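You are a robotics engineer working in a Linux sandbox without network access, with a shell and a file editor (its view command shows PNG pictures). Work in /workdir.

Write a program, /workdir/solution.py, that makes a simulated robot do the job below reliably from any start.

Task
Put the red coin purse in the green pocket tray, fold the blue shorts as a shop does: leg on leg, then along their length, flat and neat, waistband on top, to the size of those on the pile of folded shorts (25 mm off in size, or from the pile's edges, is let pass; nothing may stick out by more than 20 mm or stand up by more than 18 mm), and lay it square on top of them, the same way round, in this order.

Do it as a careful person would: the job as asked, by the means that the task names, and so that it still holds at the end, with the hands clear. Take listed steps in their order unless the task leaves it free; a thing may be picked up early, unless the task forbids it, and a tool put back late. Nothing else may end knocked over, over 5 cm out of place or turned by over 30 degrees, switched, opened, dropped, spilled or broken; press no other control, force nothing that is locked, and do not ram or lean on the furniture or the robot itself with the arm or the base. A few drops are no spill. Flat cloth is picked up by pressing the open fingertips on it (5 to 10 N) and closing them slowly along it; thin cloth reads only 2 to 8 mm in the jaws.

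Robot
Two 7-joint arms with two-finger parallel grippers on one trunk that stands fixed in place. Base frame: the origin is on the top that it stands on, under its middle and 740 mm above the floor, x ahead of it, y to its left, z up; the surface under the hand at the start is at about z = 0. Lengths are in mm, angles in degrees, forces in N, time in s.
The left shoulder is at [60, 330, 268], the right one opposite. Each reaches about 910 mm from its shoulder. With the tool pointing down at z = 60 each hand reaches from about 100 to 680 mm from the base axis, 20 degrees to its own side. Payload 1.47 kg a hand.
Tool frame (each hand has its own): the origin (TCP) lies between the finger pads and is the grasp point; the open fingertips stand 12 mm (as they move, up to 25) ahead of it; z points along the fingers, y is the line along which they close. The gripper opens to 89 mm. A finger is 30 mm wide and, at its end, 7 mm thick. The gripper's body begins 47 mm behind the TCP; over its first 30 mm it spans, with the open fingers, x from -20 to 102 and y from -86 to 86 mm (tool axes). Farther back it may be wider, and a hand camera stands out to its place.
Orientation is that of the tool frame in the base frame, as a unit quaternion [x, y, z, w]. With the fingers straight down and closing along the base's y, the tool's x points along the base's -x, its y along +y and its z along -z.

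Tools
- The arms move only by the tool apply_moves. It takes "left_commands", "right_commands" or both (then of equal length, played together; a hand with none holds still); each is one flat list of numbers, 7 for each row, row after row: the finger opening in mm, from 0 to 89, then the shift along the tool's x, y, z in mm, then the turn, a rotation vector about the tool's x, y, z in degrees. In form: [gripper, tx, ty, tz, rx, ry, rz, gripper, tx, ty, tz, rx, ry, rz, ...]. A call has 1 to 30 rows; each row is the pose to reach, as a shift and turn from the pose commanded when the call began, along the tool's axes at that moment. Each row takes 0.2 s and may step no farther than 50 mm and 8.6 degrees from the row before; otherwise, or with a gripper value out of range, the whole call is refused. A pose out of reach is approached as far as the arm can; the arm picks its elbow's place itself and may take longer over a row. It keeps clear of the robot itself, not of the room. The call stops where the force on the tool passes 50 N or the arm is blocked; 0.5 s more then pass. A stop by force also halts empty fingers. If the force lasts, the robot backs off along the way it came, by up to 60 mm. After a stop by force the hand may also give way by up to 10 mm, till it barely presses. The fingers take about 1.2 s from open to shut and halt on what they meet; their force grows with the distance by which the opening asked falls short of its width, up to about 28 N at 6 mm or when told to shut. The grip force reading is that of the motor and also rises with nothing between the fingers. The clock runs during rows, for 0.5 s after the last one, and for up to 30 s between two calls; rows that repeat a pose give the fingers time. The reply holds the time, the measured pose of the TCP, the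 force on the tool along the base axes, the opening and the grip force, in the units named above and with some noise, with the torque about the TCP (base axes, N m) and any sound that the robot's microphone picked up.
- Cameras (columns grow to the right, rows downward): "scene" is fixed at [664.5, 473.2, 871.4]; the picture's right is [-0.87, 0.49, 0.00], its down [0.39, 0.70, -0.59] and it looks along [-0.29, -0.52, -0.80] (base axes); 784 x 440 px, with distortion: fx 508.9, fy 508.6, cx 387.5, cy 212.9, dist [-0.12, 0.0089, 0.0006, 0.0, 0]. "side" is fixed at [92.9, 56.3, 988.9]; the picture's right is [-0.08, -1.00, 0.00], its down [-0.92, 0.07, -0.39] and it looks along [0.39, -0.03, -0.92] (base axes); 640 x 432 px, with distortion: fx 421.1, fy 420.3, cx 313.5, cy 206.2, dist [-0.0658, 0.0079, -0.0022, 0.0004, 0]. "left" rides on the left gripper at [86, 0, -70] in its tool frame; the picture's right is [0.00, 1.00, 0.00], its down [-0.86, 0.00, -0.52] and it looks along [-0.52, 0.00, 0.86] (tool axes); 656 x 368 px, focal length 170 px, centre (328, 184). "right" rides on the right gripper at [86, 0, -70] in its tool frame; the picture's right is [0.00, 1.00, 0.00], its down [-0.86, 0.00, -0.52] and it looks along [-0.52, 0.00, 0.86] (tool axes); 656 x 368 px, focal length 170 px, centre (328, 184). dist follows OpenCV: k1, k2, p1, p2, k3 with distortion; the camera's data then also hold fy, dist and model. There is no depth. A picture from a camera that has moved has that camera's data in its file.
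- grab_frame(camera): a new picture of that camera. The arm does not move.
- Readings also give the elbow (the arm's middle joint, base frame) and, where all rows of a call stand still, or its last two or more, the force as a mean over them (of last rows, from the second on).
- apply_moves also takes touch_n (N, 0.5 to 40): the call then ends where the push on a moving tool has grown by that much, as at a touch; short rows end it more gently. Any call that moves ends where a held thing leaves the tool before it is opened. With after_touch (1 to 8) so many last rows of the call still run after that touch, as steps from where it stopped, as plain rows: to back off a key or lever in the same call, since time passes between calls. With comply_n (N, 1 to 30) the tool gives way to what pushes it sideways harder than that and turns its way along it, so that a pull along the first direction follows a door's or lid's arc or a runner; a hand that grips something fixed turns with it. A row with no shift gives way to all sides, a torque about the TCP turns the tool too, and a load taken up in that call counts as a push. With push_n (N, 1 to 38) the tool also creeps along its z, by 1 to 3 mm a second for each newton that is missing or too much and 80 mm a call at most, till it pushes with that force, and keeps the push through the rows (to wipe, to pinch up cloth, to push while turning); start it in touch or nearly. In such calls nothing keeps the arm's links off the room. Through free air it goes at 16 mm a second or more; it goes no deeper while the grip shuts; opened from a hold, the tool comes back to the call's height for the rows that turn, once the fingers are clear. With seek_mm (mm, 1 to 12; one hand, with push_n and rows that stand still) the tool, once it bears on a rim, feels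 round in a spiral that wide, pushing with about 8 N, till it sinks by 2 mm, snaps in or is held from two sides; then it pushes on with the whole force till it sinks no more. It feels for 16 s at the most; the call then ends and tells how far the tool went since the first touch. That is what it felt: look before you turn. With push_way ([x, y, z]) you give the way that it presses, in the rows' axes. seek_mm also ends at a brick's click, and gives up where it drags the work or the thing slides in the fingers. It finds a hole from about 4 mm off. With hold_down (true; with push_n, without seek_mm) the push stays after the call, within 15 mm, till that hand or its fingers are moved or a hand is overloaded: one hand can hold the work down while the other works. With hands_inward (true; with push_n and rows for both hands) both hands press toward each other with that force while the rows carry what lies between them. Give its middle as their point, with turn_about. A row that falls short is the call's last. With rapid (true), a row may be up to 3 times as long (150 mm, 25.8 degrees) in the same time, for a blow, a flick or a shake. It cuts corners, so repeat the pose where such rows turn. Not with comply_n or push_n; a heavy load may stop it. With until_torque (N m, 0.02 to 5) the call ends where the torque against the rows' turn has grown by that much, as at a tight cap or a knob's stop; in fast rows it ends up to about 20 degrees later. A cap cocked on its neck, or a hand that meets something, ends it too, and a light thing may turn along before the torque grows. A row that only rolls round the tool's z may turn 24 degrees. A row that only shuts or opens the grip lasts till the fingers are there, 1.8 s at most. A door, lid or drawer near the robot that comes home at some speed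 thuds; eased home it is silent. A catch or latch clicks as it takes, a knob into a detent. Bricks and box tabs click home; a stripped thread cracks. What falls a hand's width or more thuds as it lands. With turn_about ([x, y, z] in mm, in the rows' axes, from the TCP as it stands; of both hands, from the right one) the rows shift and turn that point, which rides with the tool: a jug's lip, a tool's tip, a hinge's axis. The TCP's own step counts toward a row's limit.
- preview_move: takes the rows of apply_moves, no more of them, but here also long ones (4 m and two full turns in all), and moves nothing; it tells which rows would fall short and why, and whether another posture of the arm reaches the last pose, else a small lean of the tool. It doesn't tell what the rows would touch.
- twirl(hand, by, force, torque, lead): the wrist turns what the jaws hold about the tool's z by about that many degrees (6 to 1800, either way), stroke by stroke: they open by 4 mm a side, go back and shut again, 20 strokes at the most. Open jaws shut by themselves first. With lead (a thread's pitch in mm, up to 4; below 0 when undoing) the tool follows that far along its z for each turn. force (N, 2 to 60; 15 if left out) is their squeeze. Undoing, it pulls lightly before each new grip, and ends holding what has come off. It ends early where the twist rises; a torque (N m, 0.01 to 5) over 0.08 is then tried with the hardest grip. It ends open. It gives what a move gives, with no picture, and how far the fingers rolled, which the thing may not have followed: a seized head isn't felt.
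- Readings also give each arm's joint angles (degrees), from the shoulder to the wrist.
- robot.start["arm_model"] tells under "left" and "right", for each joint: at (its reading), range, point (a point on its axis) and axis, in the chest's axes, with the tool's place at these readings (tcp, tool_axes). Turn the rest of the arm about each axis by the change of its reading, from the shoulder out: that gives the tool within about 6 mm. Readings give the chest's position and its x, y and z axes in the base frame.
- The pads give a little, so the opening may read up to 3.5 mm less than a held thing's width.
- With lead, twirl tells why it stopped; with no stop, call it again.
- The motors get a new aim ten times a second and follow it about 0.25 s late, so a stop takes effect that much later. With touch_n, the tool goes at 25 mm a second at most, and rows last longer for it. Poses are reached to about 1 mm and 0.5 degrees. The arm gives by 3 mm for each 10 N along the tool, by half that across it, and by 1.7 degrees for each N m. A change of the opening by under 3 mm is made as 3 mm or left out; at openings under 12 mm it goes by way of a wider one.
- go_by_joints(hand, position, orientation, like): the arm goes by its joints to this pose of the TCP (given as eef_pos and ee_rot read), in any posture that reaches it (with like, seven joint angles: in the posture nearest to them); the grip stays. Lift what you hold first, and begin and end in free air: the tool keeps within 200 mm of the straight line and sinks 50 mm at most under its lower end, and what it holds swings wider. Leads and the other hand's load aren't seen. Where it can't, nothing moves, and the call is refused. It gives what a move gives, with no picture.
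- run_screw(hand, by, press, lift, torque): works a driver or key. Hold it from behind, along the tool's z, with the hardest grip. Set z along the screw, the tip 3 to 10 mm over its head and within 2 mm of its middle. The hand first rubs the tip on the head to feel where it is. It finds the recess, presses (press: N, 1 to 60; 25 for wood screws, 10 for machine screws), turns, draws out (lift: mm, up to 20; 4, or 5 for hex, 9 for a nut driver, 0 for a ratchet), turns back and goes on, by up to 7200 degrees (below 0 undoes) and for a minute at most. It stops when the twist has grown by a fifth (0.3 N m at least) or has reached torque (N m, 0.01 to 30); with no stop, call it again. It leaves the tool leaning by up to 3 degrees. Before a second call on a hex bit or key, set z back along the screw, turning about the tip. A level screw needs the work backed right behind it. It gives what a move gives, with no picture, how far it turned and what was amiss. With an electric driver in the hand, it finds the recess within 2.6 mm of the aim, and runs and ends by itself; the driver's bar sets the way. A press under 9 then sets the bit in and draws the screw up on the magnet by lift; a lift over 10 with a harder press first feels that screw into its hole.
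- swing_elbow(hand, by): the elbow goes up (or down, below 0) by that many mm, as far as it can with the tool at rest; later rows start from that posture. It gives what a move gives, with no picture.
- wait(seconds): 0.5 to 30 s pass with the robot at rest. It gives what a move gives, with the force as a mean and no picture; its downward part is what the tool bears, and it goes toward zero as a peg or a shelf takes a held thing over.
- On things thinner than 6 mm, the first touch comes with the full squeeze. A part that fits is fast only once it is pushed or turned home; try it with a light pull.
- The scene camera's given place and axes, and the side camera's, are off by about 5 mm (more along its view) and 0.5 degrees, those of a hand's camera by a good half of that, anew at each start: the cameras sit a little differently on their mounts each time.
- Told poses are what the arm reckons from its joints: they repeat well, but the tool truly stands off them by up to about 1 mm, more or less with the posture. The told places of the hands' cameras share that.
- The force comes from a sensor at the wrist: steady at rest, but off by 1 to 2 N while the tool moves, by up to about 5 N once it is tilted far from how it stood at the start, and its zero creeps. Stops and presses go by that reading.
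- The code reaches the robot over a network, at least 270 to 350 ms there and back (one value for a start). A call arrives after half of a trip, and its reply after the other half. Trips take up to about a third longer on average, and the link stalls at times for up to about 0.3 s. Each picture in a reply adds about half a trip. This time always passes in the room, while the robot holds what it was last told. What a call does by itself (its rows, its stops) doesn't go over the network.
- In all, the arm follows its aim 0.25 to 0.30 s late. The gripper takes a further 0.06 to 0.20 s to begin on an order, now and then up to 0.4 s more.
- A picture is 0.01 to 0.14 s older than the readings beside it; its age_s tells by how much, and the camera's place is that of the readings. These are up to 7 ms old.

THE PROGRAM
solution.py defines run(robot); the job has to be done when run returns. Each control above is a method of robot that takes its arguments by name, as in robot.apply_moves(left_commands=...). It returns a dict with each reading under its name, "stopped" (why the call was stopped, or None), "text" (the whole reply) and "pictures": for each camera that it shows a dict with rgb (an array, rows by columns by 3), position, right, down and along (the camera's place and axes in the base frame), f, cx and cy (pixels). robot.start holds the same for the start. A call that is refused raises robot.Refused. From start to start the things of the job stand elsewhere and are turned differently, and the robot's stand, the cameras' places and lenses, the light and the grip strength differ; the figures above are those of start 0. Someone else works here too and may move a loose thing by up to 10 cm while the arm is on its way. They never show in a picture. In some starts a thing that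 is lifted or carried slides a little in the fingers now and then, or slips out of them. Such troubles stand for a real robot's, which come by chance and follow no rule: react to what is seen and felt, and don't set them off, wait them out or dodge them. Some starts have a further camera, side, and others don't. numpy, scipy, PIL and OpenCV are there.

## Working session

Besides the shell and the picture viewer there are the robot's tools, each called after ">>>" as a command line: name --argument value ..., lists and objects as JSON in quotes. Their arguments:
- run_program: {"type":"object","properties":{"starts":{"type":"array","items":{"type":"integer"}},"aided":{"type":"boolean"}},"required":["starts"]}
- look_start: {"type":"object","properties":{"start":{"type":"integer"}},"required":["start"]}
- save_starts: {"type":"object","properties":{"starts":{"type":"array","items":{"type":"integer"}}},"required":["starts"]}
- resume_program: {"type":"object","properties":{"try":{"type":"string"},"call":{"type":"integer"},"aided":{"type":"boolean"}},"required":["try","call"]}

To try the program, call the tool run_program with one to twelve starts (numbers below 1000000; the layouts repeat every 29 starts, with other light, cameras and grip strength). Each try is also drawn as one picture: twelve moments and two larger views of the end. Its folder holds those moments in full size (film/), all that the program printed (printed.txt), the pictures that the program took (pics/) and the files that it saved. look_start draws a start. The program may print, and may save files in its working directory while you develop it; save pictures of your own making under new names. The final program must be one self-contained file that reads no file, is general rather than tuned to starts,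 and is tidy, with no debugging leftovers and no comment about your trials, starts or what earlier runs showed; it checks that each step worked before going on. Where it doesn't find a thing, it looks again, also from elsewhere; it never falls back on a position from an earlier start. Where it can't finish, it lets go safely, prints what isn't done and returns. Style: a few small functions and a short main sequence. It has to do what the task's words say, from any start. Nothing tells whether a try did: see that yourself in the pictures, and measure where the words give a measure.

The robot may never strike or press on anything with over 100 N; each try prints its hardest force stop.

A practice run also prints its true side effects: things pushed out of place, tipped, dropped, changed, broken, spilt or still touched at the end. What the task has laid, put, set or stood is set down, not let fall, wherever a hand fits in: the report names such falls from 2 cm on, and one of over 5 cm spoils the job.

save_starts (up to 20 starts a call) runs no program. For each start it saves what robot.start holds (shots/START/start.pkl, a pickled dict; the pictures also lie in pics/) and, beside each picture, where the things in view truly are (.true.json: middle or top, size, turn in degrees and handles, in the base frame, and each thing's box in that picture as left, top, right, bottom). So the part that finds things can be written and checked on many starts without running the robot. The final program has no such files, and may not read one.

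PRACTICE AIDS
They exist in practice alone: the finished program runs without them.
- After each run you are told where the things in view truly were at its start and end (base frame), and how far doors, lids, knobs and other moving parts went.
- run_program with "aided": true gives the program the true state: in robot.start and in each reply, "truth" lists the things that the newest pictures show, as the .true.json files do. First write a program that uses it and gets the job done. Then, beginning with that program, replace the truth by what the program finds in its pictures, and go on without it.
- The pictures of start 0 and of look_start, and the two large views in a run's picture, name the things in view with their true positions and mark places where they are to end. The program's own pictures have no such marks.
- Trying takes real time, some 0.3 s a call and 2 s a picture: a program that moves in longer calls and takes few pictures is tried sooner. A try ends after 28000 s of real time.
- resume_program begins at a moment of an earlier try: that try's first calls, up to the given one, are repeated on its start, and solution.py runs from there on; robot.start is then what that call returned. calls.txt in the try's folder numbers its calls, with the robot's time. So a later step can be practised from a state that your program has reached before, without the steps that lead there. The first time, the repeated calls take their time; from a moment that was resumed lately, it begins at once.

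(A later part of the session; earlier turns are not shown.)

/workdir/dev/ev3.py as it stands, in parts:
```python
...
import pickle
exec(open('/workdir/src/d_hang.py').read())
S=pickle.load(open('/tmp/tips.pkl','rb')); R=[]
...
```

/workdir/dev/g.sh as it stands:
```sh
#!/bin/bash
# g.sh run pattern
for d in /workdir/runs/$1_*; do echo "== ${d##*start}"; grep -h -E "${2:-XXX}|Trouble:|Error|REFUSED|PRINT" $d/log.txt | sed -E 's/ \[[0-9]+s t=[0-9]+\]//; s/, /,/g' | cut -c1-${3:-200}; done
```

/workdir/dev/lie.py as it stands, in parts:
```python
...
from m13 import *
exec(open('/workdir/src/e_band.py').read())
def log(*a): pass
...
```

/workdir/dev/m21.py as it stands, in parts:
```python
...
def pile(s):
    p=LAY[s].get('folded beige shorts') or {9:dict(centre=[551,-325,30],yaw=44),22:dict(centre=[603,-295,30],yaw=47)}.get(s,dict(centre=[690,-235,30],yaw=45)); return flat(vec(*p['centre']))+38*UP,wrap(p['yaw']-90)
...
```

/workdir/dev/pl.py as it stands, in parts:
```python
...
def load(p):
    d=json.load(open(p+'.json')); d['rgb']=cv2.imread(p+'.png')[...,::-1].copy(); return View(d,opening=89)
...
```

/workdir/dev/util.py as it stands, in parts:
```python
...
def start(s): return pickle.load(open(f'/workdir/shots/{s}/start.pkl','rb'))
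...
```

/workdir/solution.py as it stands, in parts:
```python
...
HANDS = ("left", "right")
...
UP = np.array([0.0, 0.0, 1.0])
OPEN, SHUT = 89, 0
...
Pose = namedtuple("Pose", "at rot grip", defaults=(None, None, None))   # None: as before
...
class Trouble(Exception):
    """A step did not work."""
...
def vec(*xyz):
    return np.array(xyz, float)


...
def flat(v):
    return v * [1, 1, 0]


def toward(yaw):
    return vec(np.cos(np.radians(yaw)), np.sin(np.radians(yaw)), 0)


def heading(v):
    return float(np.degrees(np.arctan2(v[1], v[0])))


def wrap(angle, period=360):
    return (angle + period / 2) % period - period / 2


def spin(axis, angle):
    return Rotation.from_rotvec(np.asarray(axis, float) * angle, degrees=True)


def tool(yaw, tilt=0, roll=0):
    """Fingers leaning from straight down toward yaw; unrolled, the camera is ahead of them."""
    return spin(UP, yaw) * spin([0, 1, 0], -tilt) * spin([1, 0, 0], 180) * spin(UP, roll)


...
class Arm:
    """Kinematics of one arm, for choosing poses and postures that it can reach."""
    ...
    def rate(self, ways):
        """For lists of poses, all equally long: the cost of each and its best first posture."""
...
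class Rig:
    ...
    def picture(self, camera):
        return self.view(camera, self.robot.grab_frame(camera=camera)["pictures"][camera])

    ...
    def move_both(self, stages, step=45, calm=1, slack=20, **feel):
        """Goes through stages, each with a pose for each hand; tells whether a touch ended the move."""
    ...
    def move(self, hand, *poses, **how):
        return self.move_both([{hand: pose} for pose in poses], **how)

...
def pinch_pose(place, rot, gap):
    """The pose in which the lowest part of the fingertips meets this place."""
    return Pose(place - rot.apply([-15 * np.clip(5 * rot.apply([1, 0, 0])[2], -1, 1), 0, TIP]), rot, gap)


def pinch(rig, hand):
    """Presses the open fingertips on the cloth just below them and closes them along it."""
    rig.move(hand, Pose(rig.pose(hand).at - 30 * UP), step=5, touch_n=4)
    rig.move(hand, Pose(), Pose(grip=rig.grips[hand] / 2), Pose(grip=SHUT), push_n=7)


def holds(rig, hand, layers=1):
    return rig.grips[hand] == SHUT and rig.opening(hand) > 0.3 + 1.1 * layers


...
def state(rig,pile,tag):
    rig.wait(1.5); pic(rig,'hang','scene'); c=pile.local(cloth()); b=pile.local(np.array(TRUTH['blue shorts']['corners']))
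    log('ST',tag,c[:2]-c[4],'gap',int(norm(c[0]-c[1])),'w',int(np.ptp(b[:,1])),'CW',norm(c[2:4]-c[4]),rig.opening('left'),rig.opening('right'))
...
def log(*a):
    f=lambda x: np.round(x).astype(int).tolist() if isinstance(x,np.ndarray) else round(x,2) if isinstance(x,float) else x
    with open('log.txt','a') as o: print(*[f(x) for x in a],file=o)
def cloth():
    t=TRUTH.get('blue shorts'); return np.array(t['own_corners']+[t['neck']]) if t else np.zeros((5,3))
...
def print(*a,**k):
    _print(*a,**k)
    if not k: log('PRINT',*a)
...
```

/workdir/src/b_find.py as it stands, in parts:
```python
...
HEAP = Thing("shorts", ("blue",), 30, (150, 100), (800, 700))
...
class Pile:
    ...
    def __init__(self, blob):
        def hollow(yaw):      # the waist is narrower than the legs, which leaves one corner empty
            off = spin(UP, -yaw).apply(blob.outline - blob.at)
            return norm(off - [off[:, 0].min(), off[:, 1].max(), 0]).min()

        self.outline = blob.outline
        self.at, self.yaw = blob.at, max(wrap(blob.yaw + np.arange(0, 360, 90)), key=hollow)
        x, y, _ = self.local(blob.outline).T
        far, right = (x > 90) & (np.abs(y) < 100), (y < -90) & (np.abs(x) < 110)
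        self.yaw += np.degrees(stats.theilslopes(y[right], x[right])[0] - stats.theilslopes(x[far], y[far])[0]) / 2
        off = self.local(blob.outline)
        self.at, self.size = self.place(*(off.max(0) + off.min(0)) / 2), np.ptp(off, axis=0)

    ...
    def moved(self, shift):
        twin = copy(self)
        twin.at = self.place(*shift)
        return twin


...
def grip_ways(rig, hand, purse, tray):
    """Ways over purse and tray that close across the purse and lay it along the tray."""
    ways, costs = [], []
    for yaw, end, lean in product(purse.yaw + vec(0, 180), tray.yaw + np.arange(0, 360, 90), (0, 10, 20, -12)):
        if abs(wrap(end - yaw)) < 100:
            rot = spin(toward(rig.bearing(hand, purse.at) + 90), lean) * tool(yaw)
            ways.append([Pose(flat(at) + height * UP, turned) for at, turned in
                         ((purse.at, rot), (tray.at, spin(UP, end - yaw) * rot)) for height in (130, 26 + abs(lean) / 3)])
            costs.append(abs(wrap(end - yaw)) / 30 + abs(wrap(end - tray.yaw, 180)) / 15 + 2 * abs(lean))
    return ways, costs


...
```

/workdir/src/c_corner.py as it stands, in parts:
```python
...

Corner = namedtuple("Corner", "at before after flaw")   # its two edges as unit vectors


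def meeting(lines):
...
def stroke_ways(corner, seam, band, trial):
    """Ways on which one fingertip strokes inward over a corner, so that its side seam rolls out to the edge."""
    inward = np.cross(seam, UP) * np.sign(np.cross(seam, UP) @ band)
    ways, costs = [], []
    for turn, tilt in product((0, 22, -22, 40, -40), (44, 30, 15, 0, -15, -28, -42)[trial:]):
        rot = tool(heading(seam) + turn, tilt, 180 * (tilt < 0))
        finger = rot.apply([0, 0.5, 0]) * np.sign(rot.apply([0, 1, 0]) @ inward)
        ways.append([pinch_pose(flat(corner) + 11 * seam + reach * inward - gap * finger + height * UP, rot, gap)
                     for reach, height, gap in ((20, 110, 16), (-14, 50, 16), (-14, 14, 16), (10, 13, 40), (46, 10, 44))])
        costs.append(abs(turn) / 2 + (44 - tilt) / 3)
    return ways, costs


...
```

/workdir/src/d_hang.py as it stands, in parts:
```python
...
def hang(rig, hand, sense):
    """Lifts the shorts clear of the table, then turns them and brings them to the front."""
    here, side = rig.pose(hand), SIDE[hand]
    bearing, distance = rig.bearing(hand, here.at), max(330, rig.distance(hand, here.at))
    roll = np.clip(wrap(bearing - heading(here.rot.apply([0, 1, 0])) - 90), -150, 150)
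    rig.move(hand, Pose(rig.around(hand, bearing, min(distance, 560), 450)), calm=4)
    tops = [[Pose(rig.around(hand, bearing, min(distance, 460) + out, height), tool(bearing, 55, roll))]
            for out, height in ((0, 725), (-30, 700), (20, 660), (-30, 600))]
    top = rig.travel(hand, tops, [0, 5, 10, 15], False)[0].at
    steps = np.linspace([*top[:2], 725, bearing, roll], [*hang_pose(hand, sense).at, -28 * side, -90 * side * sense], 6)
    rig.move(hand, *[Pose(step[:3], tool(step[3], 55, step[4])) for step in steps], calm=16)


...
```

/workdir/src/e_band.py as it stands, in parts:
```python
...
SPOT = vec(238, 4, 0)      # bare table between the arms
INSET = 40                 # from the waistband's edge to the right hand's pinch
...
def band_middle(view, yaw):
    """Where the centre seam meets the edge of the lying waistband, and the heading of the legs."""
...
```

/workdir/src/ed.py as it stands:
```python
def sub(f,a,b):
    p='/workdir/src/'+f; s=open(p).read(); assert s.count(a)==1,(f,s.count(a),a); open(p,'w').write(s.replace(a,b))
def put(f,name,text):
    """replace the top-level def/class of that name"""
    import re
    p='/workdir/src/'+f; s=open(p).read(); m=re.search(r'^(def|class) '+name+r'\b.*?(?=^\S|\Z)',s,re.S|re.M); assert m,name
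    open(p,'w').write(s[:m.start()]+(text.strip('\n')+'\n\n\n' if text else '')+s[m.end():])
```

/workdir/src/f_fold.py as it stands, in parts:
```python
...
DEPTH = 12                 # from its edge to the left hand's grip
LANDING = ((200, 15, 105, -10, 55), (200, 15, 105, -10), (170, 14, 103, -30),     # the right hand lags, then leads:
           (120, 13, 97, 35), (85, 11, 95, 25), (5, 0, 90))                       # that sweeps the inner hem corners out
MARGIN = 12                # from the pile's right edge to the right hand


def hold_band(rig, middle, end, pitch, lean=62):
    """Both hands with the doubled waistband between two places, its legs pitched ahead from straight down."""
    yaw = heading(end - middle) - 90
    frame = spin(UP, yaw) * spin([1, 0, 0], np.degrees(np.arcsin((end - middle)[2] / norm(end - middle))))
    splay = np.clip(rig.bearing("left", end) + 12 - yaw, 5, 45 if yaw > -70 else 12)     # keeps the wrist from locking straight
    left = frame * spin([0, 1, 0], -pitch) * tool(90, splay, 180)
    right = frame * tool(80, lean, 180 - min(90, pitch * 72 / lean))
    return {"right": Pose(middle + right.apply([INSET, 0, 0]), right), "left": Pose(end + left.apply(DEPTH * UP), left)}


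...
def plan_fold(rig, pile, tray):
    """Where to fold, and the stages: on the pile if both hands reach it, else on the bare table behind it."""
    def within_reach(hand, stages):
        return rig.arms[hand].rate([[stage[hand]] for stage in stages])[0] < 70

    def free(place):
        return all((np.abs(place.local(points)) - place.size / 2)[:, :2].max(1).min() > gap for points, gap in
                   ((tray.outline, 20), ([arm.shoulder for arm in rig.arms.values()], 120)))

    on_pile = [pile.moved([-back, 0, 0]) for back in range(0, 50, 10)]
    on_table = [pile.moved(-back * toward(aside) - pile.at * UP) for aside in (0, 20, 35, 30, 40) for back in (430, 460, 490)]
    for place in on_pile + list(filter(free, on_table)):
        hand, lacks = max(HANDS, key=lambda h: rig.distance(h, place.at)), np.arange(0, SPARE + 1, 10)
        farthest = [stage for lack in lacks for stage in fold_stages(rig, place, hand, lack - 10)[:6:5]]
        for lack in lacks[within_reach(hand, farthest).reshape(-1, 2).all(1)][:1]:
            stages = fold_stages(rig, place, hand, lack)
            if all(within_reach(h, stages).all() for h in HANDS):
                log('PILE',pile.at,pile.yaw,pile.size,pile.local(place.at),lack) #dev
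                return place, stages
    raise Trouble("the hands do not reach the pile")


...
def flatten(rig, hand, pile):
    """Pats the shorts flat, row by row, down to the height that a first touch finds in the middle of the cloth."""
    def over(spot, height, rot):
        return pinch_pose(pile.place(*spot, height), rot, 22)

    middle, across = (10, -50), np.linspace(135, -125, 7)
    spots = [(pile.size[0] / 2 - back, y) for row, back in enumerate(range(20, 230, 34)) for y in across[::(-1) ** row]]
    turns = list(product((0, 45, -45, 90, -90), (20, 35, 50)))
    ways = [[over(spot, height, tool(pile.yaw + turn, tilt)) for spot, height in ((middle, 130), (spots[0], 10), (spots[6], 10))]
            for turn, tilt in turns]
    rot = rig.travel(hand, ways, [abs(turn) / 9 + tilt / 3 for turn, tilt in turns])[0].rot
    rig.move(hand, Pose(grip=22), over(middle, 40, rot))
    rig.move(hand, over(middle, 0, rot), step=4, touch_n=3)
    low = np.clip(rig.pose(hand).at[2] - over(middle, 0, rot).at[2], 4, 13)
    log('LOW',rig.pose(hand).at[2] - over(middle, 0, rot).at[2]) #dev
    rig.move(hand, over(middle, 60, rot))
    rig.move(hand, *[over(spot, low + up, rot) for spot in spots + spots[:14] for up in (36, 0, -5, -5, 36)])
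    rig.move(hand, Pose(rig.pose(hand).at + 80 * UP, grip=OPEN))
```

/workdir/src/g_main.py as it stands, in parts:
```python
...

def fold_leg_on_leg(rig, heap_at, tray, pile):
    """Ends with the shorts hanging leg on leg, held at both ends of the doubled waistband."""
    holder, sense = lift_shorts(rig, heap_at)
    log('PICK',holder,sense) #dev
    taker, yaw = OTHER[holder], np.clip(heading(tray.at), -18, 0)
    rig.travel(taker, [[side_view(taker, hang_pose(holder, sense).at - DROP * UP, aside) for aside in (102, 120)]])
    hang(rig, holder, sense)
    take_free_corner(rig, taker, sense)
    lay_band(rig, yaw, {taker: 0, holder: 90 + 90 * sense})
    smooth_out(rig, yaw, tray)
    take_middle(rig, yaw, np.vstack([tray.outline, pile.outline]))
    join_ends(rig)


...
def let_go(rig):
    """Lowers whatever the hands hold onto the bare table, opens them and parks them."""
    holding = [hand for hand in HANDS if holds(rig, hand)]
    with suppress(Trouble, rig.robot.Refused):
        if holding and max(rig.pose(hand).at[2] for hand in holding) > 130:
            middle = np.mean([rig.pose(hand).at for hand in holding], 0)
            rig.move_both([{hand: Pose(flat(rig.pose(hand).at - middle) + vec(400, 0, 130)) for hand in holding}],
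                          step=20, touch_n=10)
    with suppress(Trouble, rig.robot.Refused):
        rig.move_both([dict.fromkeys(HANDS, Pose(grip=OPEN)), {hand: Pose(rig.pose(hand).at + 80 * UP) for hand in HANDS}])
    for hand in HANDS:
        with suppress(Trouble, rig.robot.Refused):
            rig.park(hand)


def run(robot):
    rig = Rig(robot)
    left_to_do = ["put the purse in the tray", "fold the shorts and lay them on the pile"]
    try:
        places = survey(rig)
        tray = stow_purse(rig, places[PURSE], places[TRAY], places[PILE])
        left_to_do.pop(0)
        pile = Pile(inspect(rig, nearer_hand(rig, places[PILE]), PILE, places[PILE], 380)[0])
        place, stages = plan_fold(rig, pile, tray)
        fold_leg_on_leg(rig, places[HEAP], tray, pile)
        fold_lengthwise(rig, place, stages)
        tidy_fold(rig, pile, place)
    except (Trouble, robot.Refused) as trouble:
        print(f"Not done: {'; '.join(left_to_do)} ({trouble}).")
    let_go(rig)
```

View /workdir/dev/a.png

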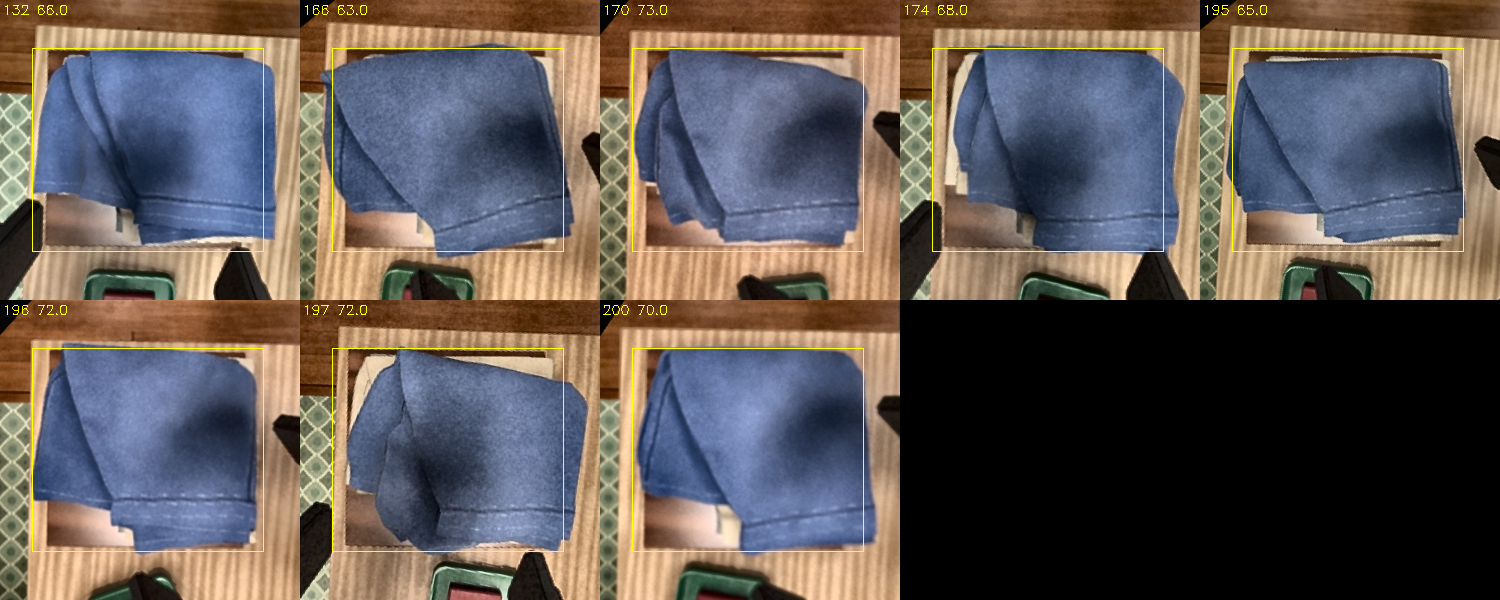

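```bash
cd /workdir/dev; cat hd.py; python3 hd.py 150; python3 hd.py 156; python3 hd.py 145; ./g.sh 150 "^(SEEN|ASK|TENT)" 130 | tr '\n' ' ' | sed 's/==/\n==/g'
```

```text
import glob,re,sys,numpy as np
R=[]
for p in sys.argv[1:]:
  for d in sorted(glob.glob(f'/workdir/runs/{p}_*')):
    t=open(d+'/log.txt').read(); g=lambda k:(lambda m:[float(x) for x in re.findall(r'-?\d+\.?\d*',m[0])] if m else None)(re.findall(r'^'+k+r' (.*)$',t,re.M))
    b,w,h,e=g('BAND'),g('WTOOL'),g('HANG'),g('END')
    if not(b and w and h and e): continue
    Z=np.array(w[1:10]).reshape(3,3); R.append((int(Z[1,2]-Z[0,2]),int(Z[1,0]-Z[0,0]),int(h[1]-h[4]),int(e[1]-e[4]),int(e[0]-e[3]),d[14:].replace('_start',':')))
print(*sorted(R))
(-34, -9, -69, -61, -66, '150:174') (-5, -14, 12, 30, -60, '150:182') (-4, -1, -1, -7, -72, '150:166') (2, -10, -48, -34, -63, '150:178') (2, -8, -30, -27, -70, '150:119') (2, -1, -41, -31, -53, '150:187') (4, -6, 10, 19, -52, '150:176') (8, -18, 5, 11, -54, '150:180') (9, 4, -14, -7, -64, '150:191')
(-44, 18, 38, 39, -34, '156:196') (-23, 17, -23, -17, -38, '156:195') (-11, 8, -15, -1, -49, '156:174') (0, 9, -34, -26, -67, '156:166') (7, -10, -15, -5, -44, '156:200') (14, -8, -47, -43, -71, '156:170') (20, -3, -51, -52, -77, '156:197') (31, 2, -87, -107, 1, '156:132')
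(-30, -11, 46, 61, -8, '145:193') (-21, -11, 38, 37, -32, '145:185') (-14, -10, 9, 17, -46, '145:173') (-13, -6, 24, 42, -50, '145:189') (-13, 1, -3, 3, -58, '145:194') (-10, -2, -3, 2, -56, '145:167') (-9, -2, -9, -10, -88, '145:119') (-8, -4, -16, -8, -72, '145:187') (-5, -1, -24, -21, -72, '145:166') (-3, 1, -5, -3, -48, '145:154') (-3, 15, -12, -3, -43, '145:146') (-2, -5, -11, -20, -67, '145:170')

== 119 TENT [[-43,-38,177],[-46,30,184],[-43,-3,-5]] 7.2 ASK -13.94 SEEN [-138,-156] [129,167] SEEN [-138,-156] [131,163] 
== 132 TENT [[-66,7,182],[-46,-55,170],[-39,5,-7]] 7.3 ASK -9.93 PRINT Not done: fold the shorts and lay them on the pile (a hand could not reach its place). 
== 143 TENT [[-49,4,176],[5,31,175],[-40,3,8]] 5.7 ASK -40.0 PRINT Not done: fold the shorts and lay them on the pile (a hand could not reach its place). 
== 166 TENT [[-48,-39,176],[-39,34,177],[-39,1,-9]] 6.4 ASK 0.72 SEEN [-145,-158] [134,175] SEEN [-154,-160] [135,166] 
== 170 TENT [[-43,12,180],[21,32,176],[-42,8,4]] 7.2 PRINT Not done: fold the shorts and lay them on the pile (the shorts slipped out of a hand). #91 park REFUSED it found no way there; nothing moved left [385,387,430] [6,-55,-8,139,-14,62,12] 
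== 174 TENT [[-49,-63,171],[-56,27,176],[-39,-6,-8]] 5.9 ASK 0.12 SEEN [-151,-179] [147,171] SEEN [-143,-178] [152,170] PRINT Not done: fold the shorts and lay them on the pile (the shorts' edges are off those of the pile). 
== 176 TENT [[-35,-52,173],[-42,-6,182],[-40,1,8]] 5.5 ASK -9.45 SEEN [-134,-163] [136,146] SEEN [-130,-157] [139,147] 
== 178 TENT [[-35,-46,177],[-35,26,189],[-37,0,-2]] 7.6 ASK -12.62 SEEN [-140,-147] [136,167] SEEN [-135,-144] [141,165] 
== 180 TENT [[-47,-46,166],[-48,9,190],[-38,1,0]] 5.9 ASK 0.49 SEEN [-148,-166] [137,163] SEEN [-141,-164] [140,163] 
== 182 TENT [[-40,-51,171],[-45,0,191],[-39,-2,2]] 5.5 ASK 3.2 SEEN [-143,-162] [136,147] SEEN [-142,-153] [140,148] 
== 187 TENT [[-51,-42,175],[-38,15,181],[-35,-4,-6]] 5.5 ASK -12.87 SEEN [-141,-150] [139,164] SEEN [-136,-147] [144,163] 
== 191 TENT [[-52,-46,174],[-47,4,161],[-35,-7,-7]] 5.3 ASK -9.52 SEEN [-142,-162] [136,151] SEEN [-139,-152] [140,152] 
```

```bash
cd /workdir; grep -v "^      !" runs/156_start143/log.txt | tail -22 | cut -c1-220; echo; grep -v "^      !" runs/156_start158/log.txt | tail -30 | cut -c1-220
```

```text
#42   pic10 right look [[80,-623,1],[219,-644,1],[235,-541,6],[83,-475,9],[183,-578,2]] 111.0
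#43 [128s t=95] pick_corner R(52 -530 182) o=15.9 F(1 -1 0) q(-83 -46 11 162 -12 76 125) 
#44 [130s t=98] pick_corner* R(6 -524 137) o=15.9 F(0 0 1) q(-150 -49 44 161 28 76 150) 
#46 [132s t=100] pick_corner R(6 -523 137) o=80.5 F(-0 0 1) q(-150 -49 44 161 28 76 150) 
#47   pic11 right pick_corner [[80,-623,1],[219,-644,1],[235,-541,6],[83,-475,9],[183,-578,2]] 111.0
#48 [136s t=103] pick_corner R(6 -523 137) o=15.9 F(-0 -0 1) q(-150 -49 44 161 28 76 150) 
#49 [138s t=104] pick_corner R(-27 -516 77) o=15.9 F(-0 -0 1) q(-157 -37 51 166 28 59 147) 
#50 [153s t=109] pick_corner R(17 -527 38) o=43.5 F(-1 1 2) q(-154 -29 61 168 35 50 155) 
#51 [165s t=111] pinch R(17 -527 30) o=44.0 F(-1 1 2) q(-150 -23 56 168 29 45 159) stopped in row 4 (right hand): the force on the tool changed by as much as was asked; the commanded 
#52 [180s t=113] pinch R(18 -527 30) o=1.9 F(0 1 6) q(-150 -23 56 168 29 45 160) 
#53 [190s t=115] pick_corner R(18 -525 86) o=1.9 F(0 0 0) q(-144 -38 46 166 29 62 157) 
PICK right -1.0
#54 [213s t=119] fold_leg_on_leg* L(548 118 376) o=88.8 F(-1 -0 0) q(18 2 -22 122 92 85 -124) 
#56 [236s t=122] hang R(-10 -651 451) o=1.6 F(-0 -0 -1) q(-156 -15 43 89 8 117 170) 
#57 hang REFUSED it found no way there; nothing moved right [-10, -653, 725] [-91, -38, -3, 89, -9, 74, -144]
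#58 hang REFUSED it found no way there; nothing moved right [-3, -623, 700] [-89, -46, -3, 98, -11, 73, -143]
#59 [271s t=128] hang* R(1 -679 604) o=0.0 F(3 -1 2) q(-111 -12 31 74 -36 114 -69) stopped (right hand): the held thing left the tool; the commanded pose is now the measured one
#60 hang REFUSED it found no way there; nothing moved right [-3, -623, 600] [-52, -63, -11, 121, -44, 76, -116]
PRINT Not done: fold the shorts and lay them on the pile (the right arm found no way).
#61 [284s t=132] let_go L(548 118 456) o=88.8 F(-2 -0 0) q(18 -3 -21 117 90 83 -114) R(-1 -681 678) o=88.8 F(1 -2 0) q(-70 18 10 20 -67 138 -86) 
#62 [287s t=136] park* L(385 387 430) o=88.8 F(-0 -0 -0) q(5 -55 -8 139 -13 61 11) 
#63 [290s t=139] park* R(385 -388 430) o=88.8 F(-1 2 1) q(-26 -55 8 139 14 62 -11) 

#61 [385s t=146] smooth_out L(396 158 27) o=40.0 F(-0 -0 2) q(9 7 17 148 -5 25 -85) stopped in row 13 (left hand): the force on the tool changed by as much as was asked; the commanded 
#62 [398s t=148] smooth_out L(374 240 28) o=40.0 F(0 -1 1) q(3 -1 13 158 0 23 -100) 
#63 [406s t=149] smooth_out L(373 240 149) o=40.0 F(-0 -0 -0) q(5 -22 11 152 5 50 -104) 
#64 [409s t=152] take_middle L(401 280 261) o=88.9 F(0 -0 0) q(-7 -44 5 157 32 49 -60) R(228 29 180) o=60.1 F(-0 -0 1) q(22 -16 45 138 5 52 74) 
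#65   pic14 right take_middle [[487,-183,38],[579,121,1],[233,229,7],[202,-149,17],[221,37,2]] 67.0
SEAM 5.14 -1 398.54
BAND [223, 39, 0] -5.06 [[-7, 190, 7], [-4, -189, 17], [-2, -2, 2]]
PRE 150.0
#66 [412s t=155] pinch_seam R(372 25 42) o=86.5 F(-1 -0 1) q(17 22 32 127 -20 36 68) 
#67   pic15 right pin [[487,-183,38],[579,121,1],[233,229,7],[202,-149,17],[221,37,2]] 67.0
#68 [422s t=158] pinch R(373 25 17) o=86.0 F(-0 -0 2) q(19 25 29 127 -23 33 70) stopped in row 7 (right hand): the force on the tool changed by as much as was asked; the commanded 
#69 [444s t=162] pinch R(374 26 28) o=6.8 F(0 0 7) q(18 24 30 127 -22 34 69) 
#70 [456s t=165] take_middle R(373 24 85) o=49.9 F(-1 -0 0) q(15 16 35 126 -14 42 63) 
#71 [459s t=167] pinch_seam R(262 37 42) o=86.0 F(-0 -0 1) q(22 13 38 139 -16 31 77) 
#72   pic16 right pin [[487,-183,39],[579,121,1],[233,198,6],[204,-125,17],[220,40,25]] 68.0
#73 [467s t=170] pinch R(263 38 17) o=86.5 F(-1 -0 4) q(25 18 34 139 -21 28 81) stopped in row 7 (right hand): the force on the tool changed by as much as was asked; the commanded 
#74 [512s t=178] pinch R(264 38 29) o=6.4 F(-1 0 7) q(24 16 35 139 -19 29 80) 
#75 [530s t=181] join_ends* L(447 129 621) o=88.9 F(-1 -3 1) q(10 -3 -11 73 56 107 -78) 
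#77 [574s t=187] join_ends R(430 -59 607) o=5.9 F(-0 -1 -2) q(7 12 27 41 13 114 134) 
#78 [582s t=188] join_ends L(445 110 560) o=88.9 F(-1 -3 1) q(12 -10 -8 90 53 97 -83) 
#79 [601s t=192] join_ends 
#80   pic17 left tent [[354,-84,105],[419,-86,113],[441,48,499],[401,10,461],[431,-39,642]] 647.0
TENT [[-59, -2, 144], [-6, 35, 163], [-31, 1, -22]] 5.9
#81 [643s t=200] join_ends L(437 17 522) o=17.6 F(-1 -3 1) q(16 -11 1 98 53 82 -81) 
#82 [687s t=208] join_ends L(438 39 477) o=3.3 F(-1 -5 6) q(16 -14 -1 108 54 79 -88) 
PRINT Not done: fold the shorts and lay them on the pile (the ends of the waistband could not be joined).
#83 [825s t=228] let_go L(403 53 127) o=3.3 F(-0 -4 1) q(18 3 1 143 78 53 -138) R(395 -47 131) o=5.9 F(-1 -0 0) q(4 -5 32 143 38 32 100) 
#84 [848s t=230] let_go L(403 54 208) o=88.4 F(-1 -3 1) q(18 -9 1 142 69 57 -123) R(396 -47 211) o=88.9 F(-0 -1 -0) q(3 -15 29 138 35 47 105) 
#85 [853s t=234] park* L(385 388 430) o=88.4 F(1 1 0) q(6 -55 -9 139 -14 62 12) 
#86 [856s t=238] park* R(386 -387 430) o=88.9 F(-0 -0 0) q(-25 -55 8 139 13 62 -12) 
```

```bash
cd /workdir/src; cat ed.py; cat > /tmp/k.py <<'E'
import sys,pickle,glob,numpy as np
sys.path.insert(0,'/workdir'); sys.dont_write_bytecode=True
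import solution as S
st=pickle.load(open(sorted(glob.glob('/workdir/shots/*/start.pkl'))[0],'rb'))
for h in S.HANDS:
    a=S.Arm(st,h)
    for r in (-100,100):
        print(h,r,np.round(a.rate([[S.Pose(S.flat(a.shoulder)+S.vec(400,0,700),S.tool(0,55,r))]])[1]))
E
python3 /tmp/k.py; for d in /workdir/runs/1{45,50,56}_*; do echo -n "${d##*/} "; grep -E "^#.* hang\*? " $d/log.txt | head -2 | grep -o "q([^)]*)" | tr '\n' ' '; grep PICK $d/log.txt; done
```

```text
def sub(f,a,b):
    p='/workdir/src/'+f; s=open(p).read(); assert s.count(a)==1,(f,s.count(a),a); open(p,'w').write(s.replace(a,b))
def put(f,name,text):
    """replace the top-level def/class of that name"""
    import re
    p='/workdir/src/'+f; s=open(p).read(); m=re.search(r'^(def|class) '+name+r'\b.*?(?=^\S|\Z)',s,re.S|re.M); assert m,name
    open(p,'w').write(s[:m.start()]+(text.strip('\n')+'\n\n\n' if text else '')+s[m.end():])
left -100 [[ 33. -34. -15.  92. -23.  67. 115.]]
left 100 [[ 27. -33. -12.  92. -19.  66. -88.]]
right -100 [[ -33.  -34.   15.   92.   23.   67. -115.]]
right 100 [[-27. -33.  12.  92.  19.  66.  88.]]
145_start119 q(-28 -33 -9 126 -39 56 54) q(-82 -23 18 79 17 68 17) PICK right 1.0
145_start146 q(-41 -0 64 86 -30 129 134) q(-8 -38 3 89 7 74 120) PICK right 1.0
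145_start154 q(-70 -24 3 103 1 101 8) q(-66 -38 0 90 1 73 9) PICK right 1.0
145_start166 q(-23 -42 -3 130 -42 71 67) q(-75 -33 10 86 18 72 26) PICK right 1.0
145_start167 q(-34 -31 12 119 -38 94 92) q(-53 -38 2 90 4 73 68) PICK right 1.0
145_start170 q(-11 -44 -3 131 -42 73 67) q(-64 -35 10 87 19 73 26) PICK right 1.0
145_start173 q(-22 -45 9 131 -34 77 70) q(-38 -38 1 89 3 73 46) PICK right 1.0
145_start185 q(-25 -46 -1 132 -43 80 73) q(-59 -38 2 89 3 73 40) PICK right 1.0
145_start187 q(-15 -39 12 126 -36 83 79) q(-48 -38 7 89 16 75 46) PICK right 1.0
145_start189 q(-65 -21 1 101 0 100 10) q(-78 -36 5 88 12 73 3) PICK right 1.0
145_start193 q(-42 -32 12 120 -38 93 92) q(-61 -38 1 90 3 73 66) PICK right 1.0
145_start194 q(-36 -33 12 121 -37 91 89) q(-54 -38 2 89 4 73 64) PICK right 1.0
150_start119 q(-28 -33 -8 126 -39 56 55) q(-82 -23 18 80 18 68 17) PICK right 1.0
150_start132 q(-28 -15 38 111 -12 41 31) q(30 -19 -13 77 -10 67 27) PICK left 1.0
150_start143 q(-79 -14 26 101 -34 113 114) q(-82 -37 2 89 5 74 98) PICK right 1.0
150_start166 q(-22 -42 -4 130 -42 71 67) q(-75 -33 10 86 18 72 25) PICK right 1.0
150_start170 q(-11 -44 -3 132 -42 72 66) q(-63 -34 9 87 18 73 24) PICK right 1.0
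150_start174 q(2 -11 13 108 -32 52 54) q(-8 -18 10 77 7 66 29) PICK right 1.0
150_start176 q(-24 -15 -13 94 8 111 -132) q(-55 -38 7 89 16 75 -141) PICK right -1.0
150_start178 q(-18 -40 -5 130 -42 68 64) q(-68 -30 10 85 16 71 24) PICK right 1.0
150_start180 q(-35 -29 12 117 -38 96 95) q(-54 -38 2 89 4 74 70) PICK right 1.0
150_start182 q(-52 -24 42 106 -27 103 101) q(-34 -38 3 89 6 74 90) PICK right 1.0
150_start187 q(-15 -38 12 126 -36 83 80) q(-48 -38 7 89 16 75 47) PICK right 1.0
150_start191 q(25 -7 -73 82 7 125 -148) q(-35 -38 -4 89 -9 74 -144) PICK right -1.0
156_start132 q(-28 -15 38 112 -12 40 30) q(30 -18 -13 77 -10 67 27) PICK left 1.0
156_start143 q(-156 -15 43 89 8 117 170) PICK right -1.0
156_start158 q(-15 -37 12 125 -36 83 80) q(-47 -37 7 89 16 74 47) PICK right 1.0
156_start166 q(-22 -42 -4 131 -42 71 66) q(-75 -33 10 86 18 72 24) PICK right 1.0
156_start170 q(-11 -44 -3 132 -42 72 66) q(-64 -34 10 87 19 73 25) PICK right 1.0
156_start174 q(3 -11 13 108 -33 52 55) q(-7 -18 10 77 7 66 29) PICK right 1.0
156_start195 q(-22 -42 -4 130 -42 71 67) q(-75 -33 10 86 18 72 26) PICK right 1.0
156_start196 q(-35 -30 13 118 -37 94 93) q(-53 -38 2 89 4 73 68) PICK right 1.0
156_start197 q(7 -5 13 101 -37 60 64) q(-6 -18 10 77 7 66 36) PICK right 1.0
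156_start200 q(-29 -15 -19 94 6 111 -135) q(-72 -39 8 89 20 76 -148) PICK right -1.0
```

```bash
cd /workdir/src; cp e_band.py old/e_band_pre.py; cat > /tmp/e.py <<'E'
import sys; sys.path.insert(0,'/workdir/src'); sys.dont_write_bytecode=True
from ed import *
put('e_band.py','take_middle','''
def take_middle(rig, yaw):
    """Pinches the waistband at the centre seam, so that the shorts fold leg on leg when lifted."""
    rig.move_both([{"right": Pose(SPOT + vec(-10, 25, 180), tool(yaw - 5, 8), 60),
                    "left": Pose(vec(400, 280, 260), tool(-40, 30), OPEN)}])
    middle, yaw = band_middle(rig.picture("right"), yaw)
    log('BAND',middle,yaw,spin(UP,-yaw).apply(cloth()[2:]-middle)) #dev
    pose = pinch_pose(middle + INSET * toward(yaw) + 18 * UP, tool(yaw + 0.4), 86)
    rig.move("right", pose._replace(at=pose.at + 60 * UP), pose)
    pinch(rig, "right")
    if not holds(rig, "right", 3):
        raise Trouble("the middle of the waistband could not be taken")
''')
sub('g_main.py','take_middle(rig, yaw, np.vstack([tray.outline, pile.outline]))','take_middle(rig, yaw)')
sub('g_main.py','def fold_leg_on_leg(rig, heap_at, tray, pile):','def fold_leg_on_leg(rig, heap_at, tray):')
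sub('g_main.py','fold_leg_on_leg(rig, places[HEAP], tray, pile)','fold_leg_on_leg(rig, places[HEAP], tray)')
sub('b_find.py','        self.outline = blob.outline\n','')
sub('d_hang.py','''    roll = np.clip(wrap(bearing - heading(here.rot.apply([0, 1, 0])) - 90), -150, 150)
''','''    wrist = -side * rig.state[hand + "_joint angles"][6]
    roll = np.clip(wrist + wrap(bearing - heading(here.rot.apply([0, 1, 0])) - 90 - wrist), -150, 150)
''')
E
python3 /tmp/e.py; ./fin; grep -n "def take_middle" -A14 /workdir/runs/150_start119/solution.py 2>/dev/null | head -30; ls /workdir/runs/150_start119 /workdir/runs/150_start119/pics | head -30; grep -nE "\b(log|pic|rel|result|cloth)\(" ../solution.py; awk 'length>120{print FILENAME":"FNR": "length}' ../solution.py
```

```text
1047 ../solution.py
789:def take_middle(rig, yaw):
790-    """Pinches the middle of the lying waistband, which folds leg on leg when it is lifted."""
791-    rig.move_both([{"right": Pose(SPOT + vec(-10, 25, 180), tool(yaw - 5, 8), 60),
792-                    "left": Pose(vec(400, 250, 260), tool(-40, 30), OPEN)}])
793-    middle, yaw = band_middle(rig.picture("right"), yaw)
794-    log('BAND',middle,yaw,spin(UP,-yaw).apply(cloth()[2:]-middle)) #dev
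795-    pose = pinch_pose(middle + INSET * toward(yaw) + 14 * UP, tool(yaw + 0.4), 86)
796-    rig.move("right", pose._replace(at=pose.at + 40 * UP), pose)
797-    pic(rig,'pin','right') #dev
798-    pinch(rig, "right")
799-    if not holds(rig, "right", 3):
800-        raise Trouble("the middle of the waistband could not be taken")
801-
802-
803-def join_ends(rig):
/workdir/runs/150_start119:
calls.txt
film
film.png
log.txt
piclog.txt
pics
printed.txt
solution.py

/workdir/runs/150_start119/pics:
000_left.json
000_left.png
000_right.json
000_right.png
000_scene.json
000_scene.png
000_side.json
000_side.png
004_right.json
004_right.png
006_right.json
006_right.png
010_right.json
010_right.png
018_right.json
018_right.png
025_right.json
025_right.png
028_right.json
279:        red, self.light, blue = cv2.split(np.log(cv2.GaussianBlur(self.rgb.astype(np.float32), (0, 0), 0.8) + 6))
../solution.py:454: 122
../solution.py:595: 122
../solution.py:821: 121
../solution.py:829: 128
../solution.py:898: 126
../solution.py:966: 129
../solution.py:1027: 123
```

```bash
cd /workdir/src; cat > /tmp/e.py <<'E'
import sys; sys.path.insert(0,'/workdir/src'); sys.dont_write_bytecode=True
from ed import *
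sub('e_band.py','INSET * toward(yaw) + 18 * UP','INSET * toward(yaw) + 14 * UP')
sub('e_band.py','pose.at + 60 * UP), pose)','pose.at + 40 * UP), pose, Pose(), Pose())')
sub('b_find.py','''            ways.append([Pose(flat(at) + height * UP, turned) for at, turned in
                         ((purse.at, rot), (tray.at, spin(UP, end - yaw) * rot)) for height in (130, 26 + abs(lean) / 3)])
''','''            ways.append([Pose(flat(at) + height * UP, turned)
                         for at, turned in ((purse.at, rot), (tray.at, spin(UP, end - yaw) * rot))
                         for height in (130, 26 + abs(lean) / 3)])
''')
sub('c_corner.py','''        ways.append([pinch_pose(flat(corner) + 11 * seam + reach * inward - gap * finger + height * UP, rot, gap)
                     for reach, height, gap in ((20, 110, 16), (-14, 50, 16), (-14, 14, 16), (10, 13, 40), (46, 10, 44))])
''','''        ways.append([pinch_pose(flat(corner) + 11 * seam + reach * inward - gap * finger + height * UP, rot, gap)
                     for reach, height, gap in STROKE])
''')
sub('c_corner.py','''# its two edges as unit vectors
''','''# its two edges as unit vectors
STROKE = ((20, 110, 16), (-14, 50, 16), (-14, 14, 16), (10, 13, 40), (46, 10, 44))   # reach, height, finger gap
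''')
sub('f_fold.py','''LANDING = ((200, 15, 105, -10, 55), (200, 15, 105, -10), (170, 14, 103, -30),     # the right hand lags, then leads:
           (120, 13, 97, 35), (85, 11, 95, 25), (5, 0, 90))                       # that sweeps the inner hem corners out
MARGIN = 12                # from the pile's right edge to the right hand
''','''MARGIN = 12                # from the pile's right edge to the right hand

# While the legs land, the right hand lags and then leads: that sweeps the inner hem corners out.
LANDING = ((200, 15, 105, -10, 55), (200, 15, 105, -10), (170, 14, 103, -30),
           (120, 13, 97, 35), (85, 11, 95, 25), (5, 0, 90))
''')
sub('f_fold.py','''45 if yaw > -70 else 12)     # keeps the wrist from locking straight''','''45 if yaw > -70 else 12)     # keeps the wrist bent''')
sub('f_fold.py','''    on_table = [pile.moved(-back * toward(aside) - pile.at * UP) for aside in (0, 20, 35, 30, 40) for back in (430, 460, 490)]
''','''    on_table = [pile.moved(-back * toward(aside) - pile.at * UP)
                for aside, back in product((0, 20, 35, 30, 40), (430, 460, 490))]
''')
sub('f_fold.py','''    ways = [[over(spot, height, tool(pile.yaw + turn, tilt)) for spot, height in ((middle, 130), (spots[0], 10), (spots[6], 10))]
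            for turn, tilt in turns]
''','''    hardest = ((middle, 130), (spots[0], 10), (spots[6], 10))
    ways = [[over(spot, height, tool(pile.yaw + turn, tilt)) for spot, height in hardest] for turn, tilt in turns]
''')
sub('g_main.py','''        rig.move_both([dict.fromkeys(HANDS, Pose(grip=OPEN)), {hand: Pose(rig.pose(hand).at + 80 * UP) for hand in HANDS}])
''','''        rig.move_both([dict.fromkeys(HANDS, Pose(grip=OPEN)),
                       {hand: Pose(rig.pose(hand).at + 80 * UP) for hand in HANDS}])
''')
E
python3 /tmp/e.py; ./fin; awk 'length>120{print FILENAME":"FNR": "length}' ../solution.py
cat > /workdir/dev/lint.py <<'E'
import ast,builtins,symtable
src=open('/workdir/solution.py').read(); t=ast.parse(src)
top=symtable.symtable(src,'s','exec'); defined={s.get_name() for s in top.get_symbols() if s.is_assigned() or s.is_imported() or s.is_namespace()}
used={n.id for n in ast.walk(t) if isinstance(n,ast.Name) and isinstance(n.ctx,ast.Load)}; attrs={n.attr for n in ast.walk(t) if isinstance(n,ast.Attribute) and isinstance(n.ctx,ast.Load)}
print('unused',defined-used)
def walk(s):
    for x in s.get_symbols():
        if x.is_global() and x.is_referenced() and x.get_name() not in defined and not hasattr(builtins,x.get_name()): print('undefined',x.get_name(),s.get_name())
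    for c in s.get_children(): walk(c)
walk(top)
for f in ast.walk(t):
    if isinstance(f,ast.FunctionDef):
        u={n.id for n in ast.walk(f) if isinstance(n,ast.Name) and isinstance(n.ctx,ast.Load)}
        d={n.id for n in ast.walk(f) if isinstance(n,ast.Name) and isinstance(n.ctx,ast.Store)}|{a.arg for a in f.args.args}
        if d-u-{'_','self'}: print(f.name,d-u-{'_','self'})
    if isinstance(f,ast.ClassDef): print(f.name,[m.name for m in f.body if isinstance(m,ast.FunctionDef) and m.name not in attrs and m.name!='__init__'])
E
python3 /workdir/dev/lint.py
```

```text
1053 ../solution.py
unused set()
Trouble []
Arm []
Rig []
View []
Pile []
```

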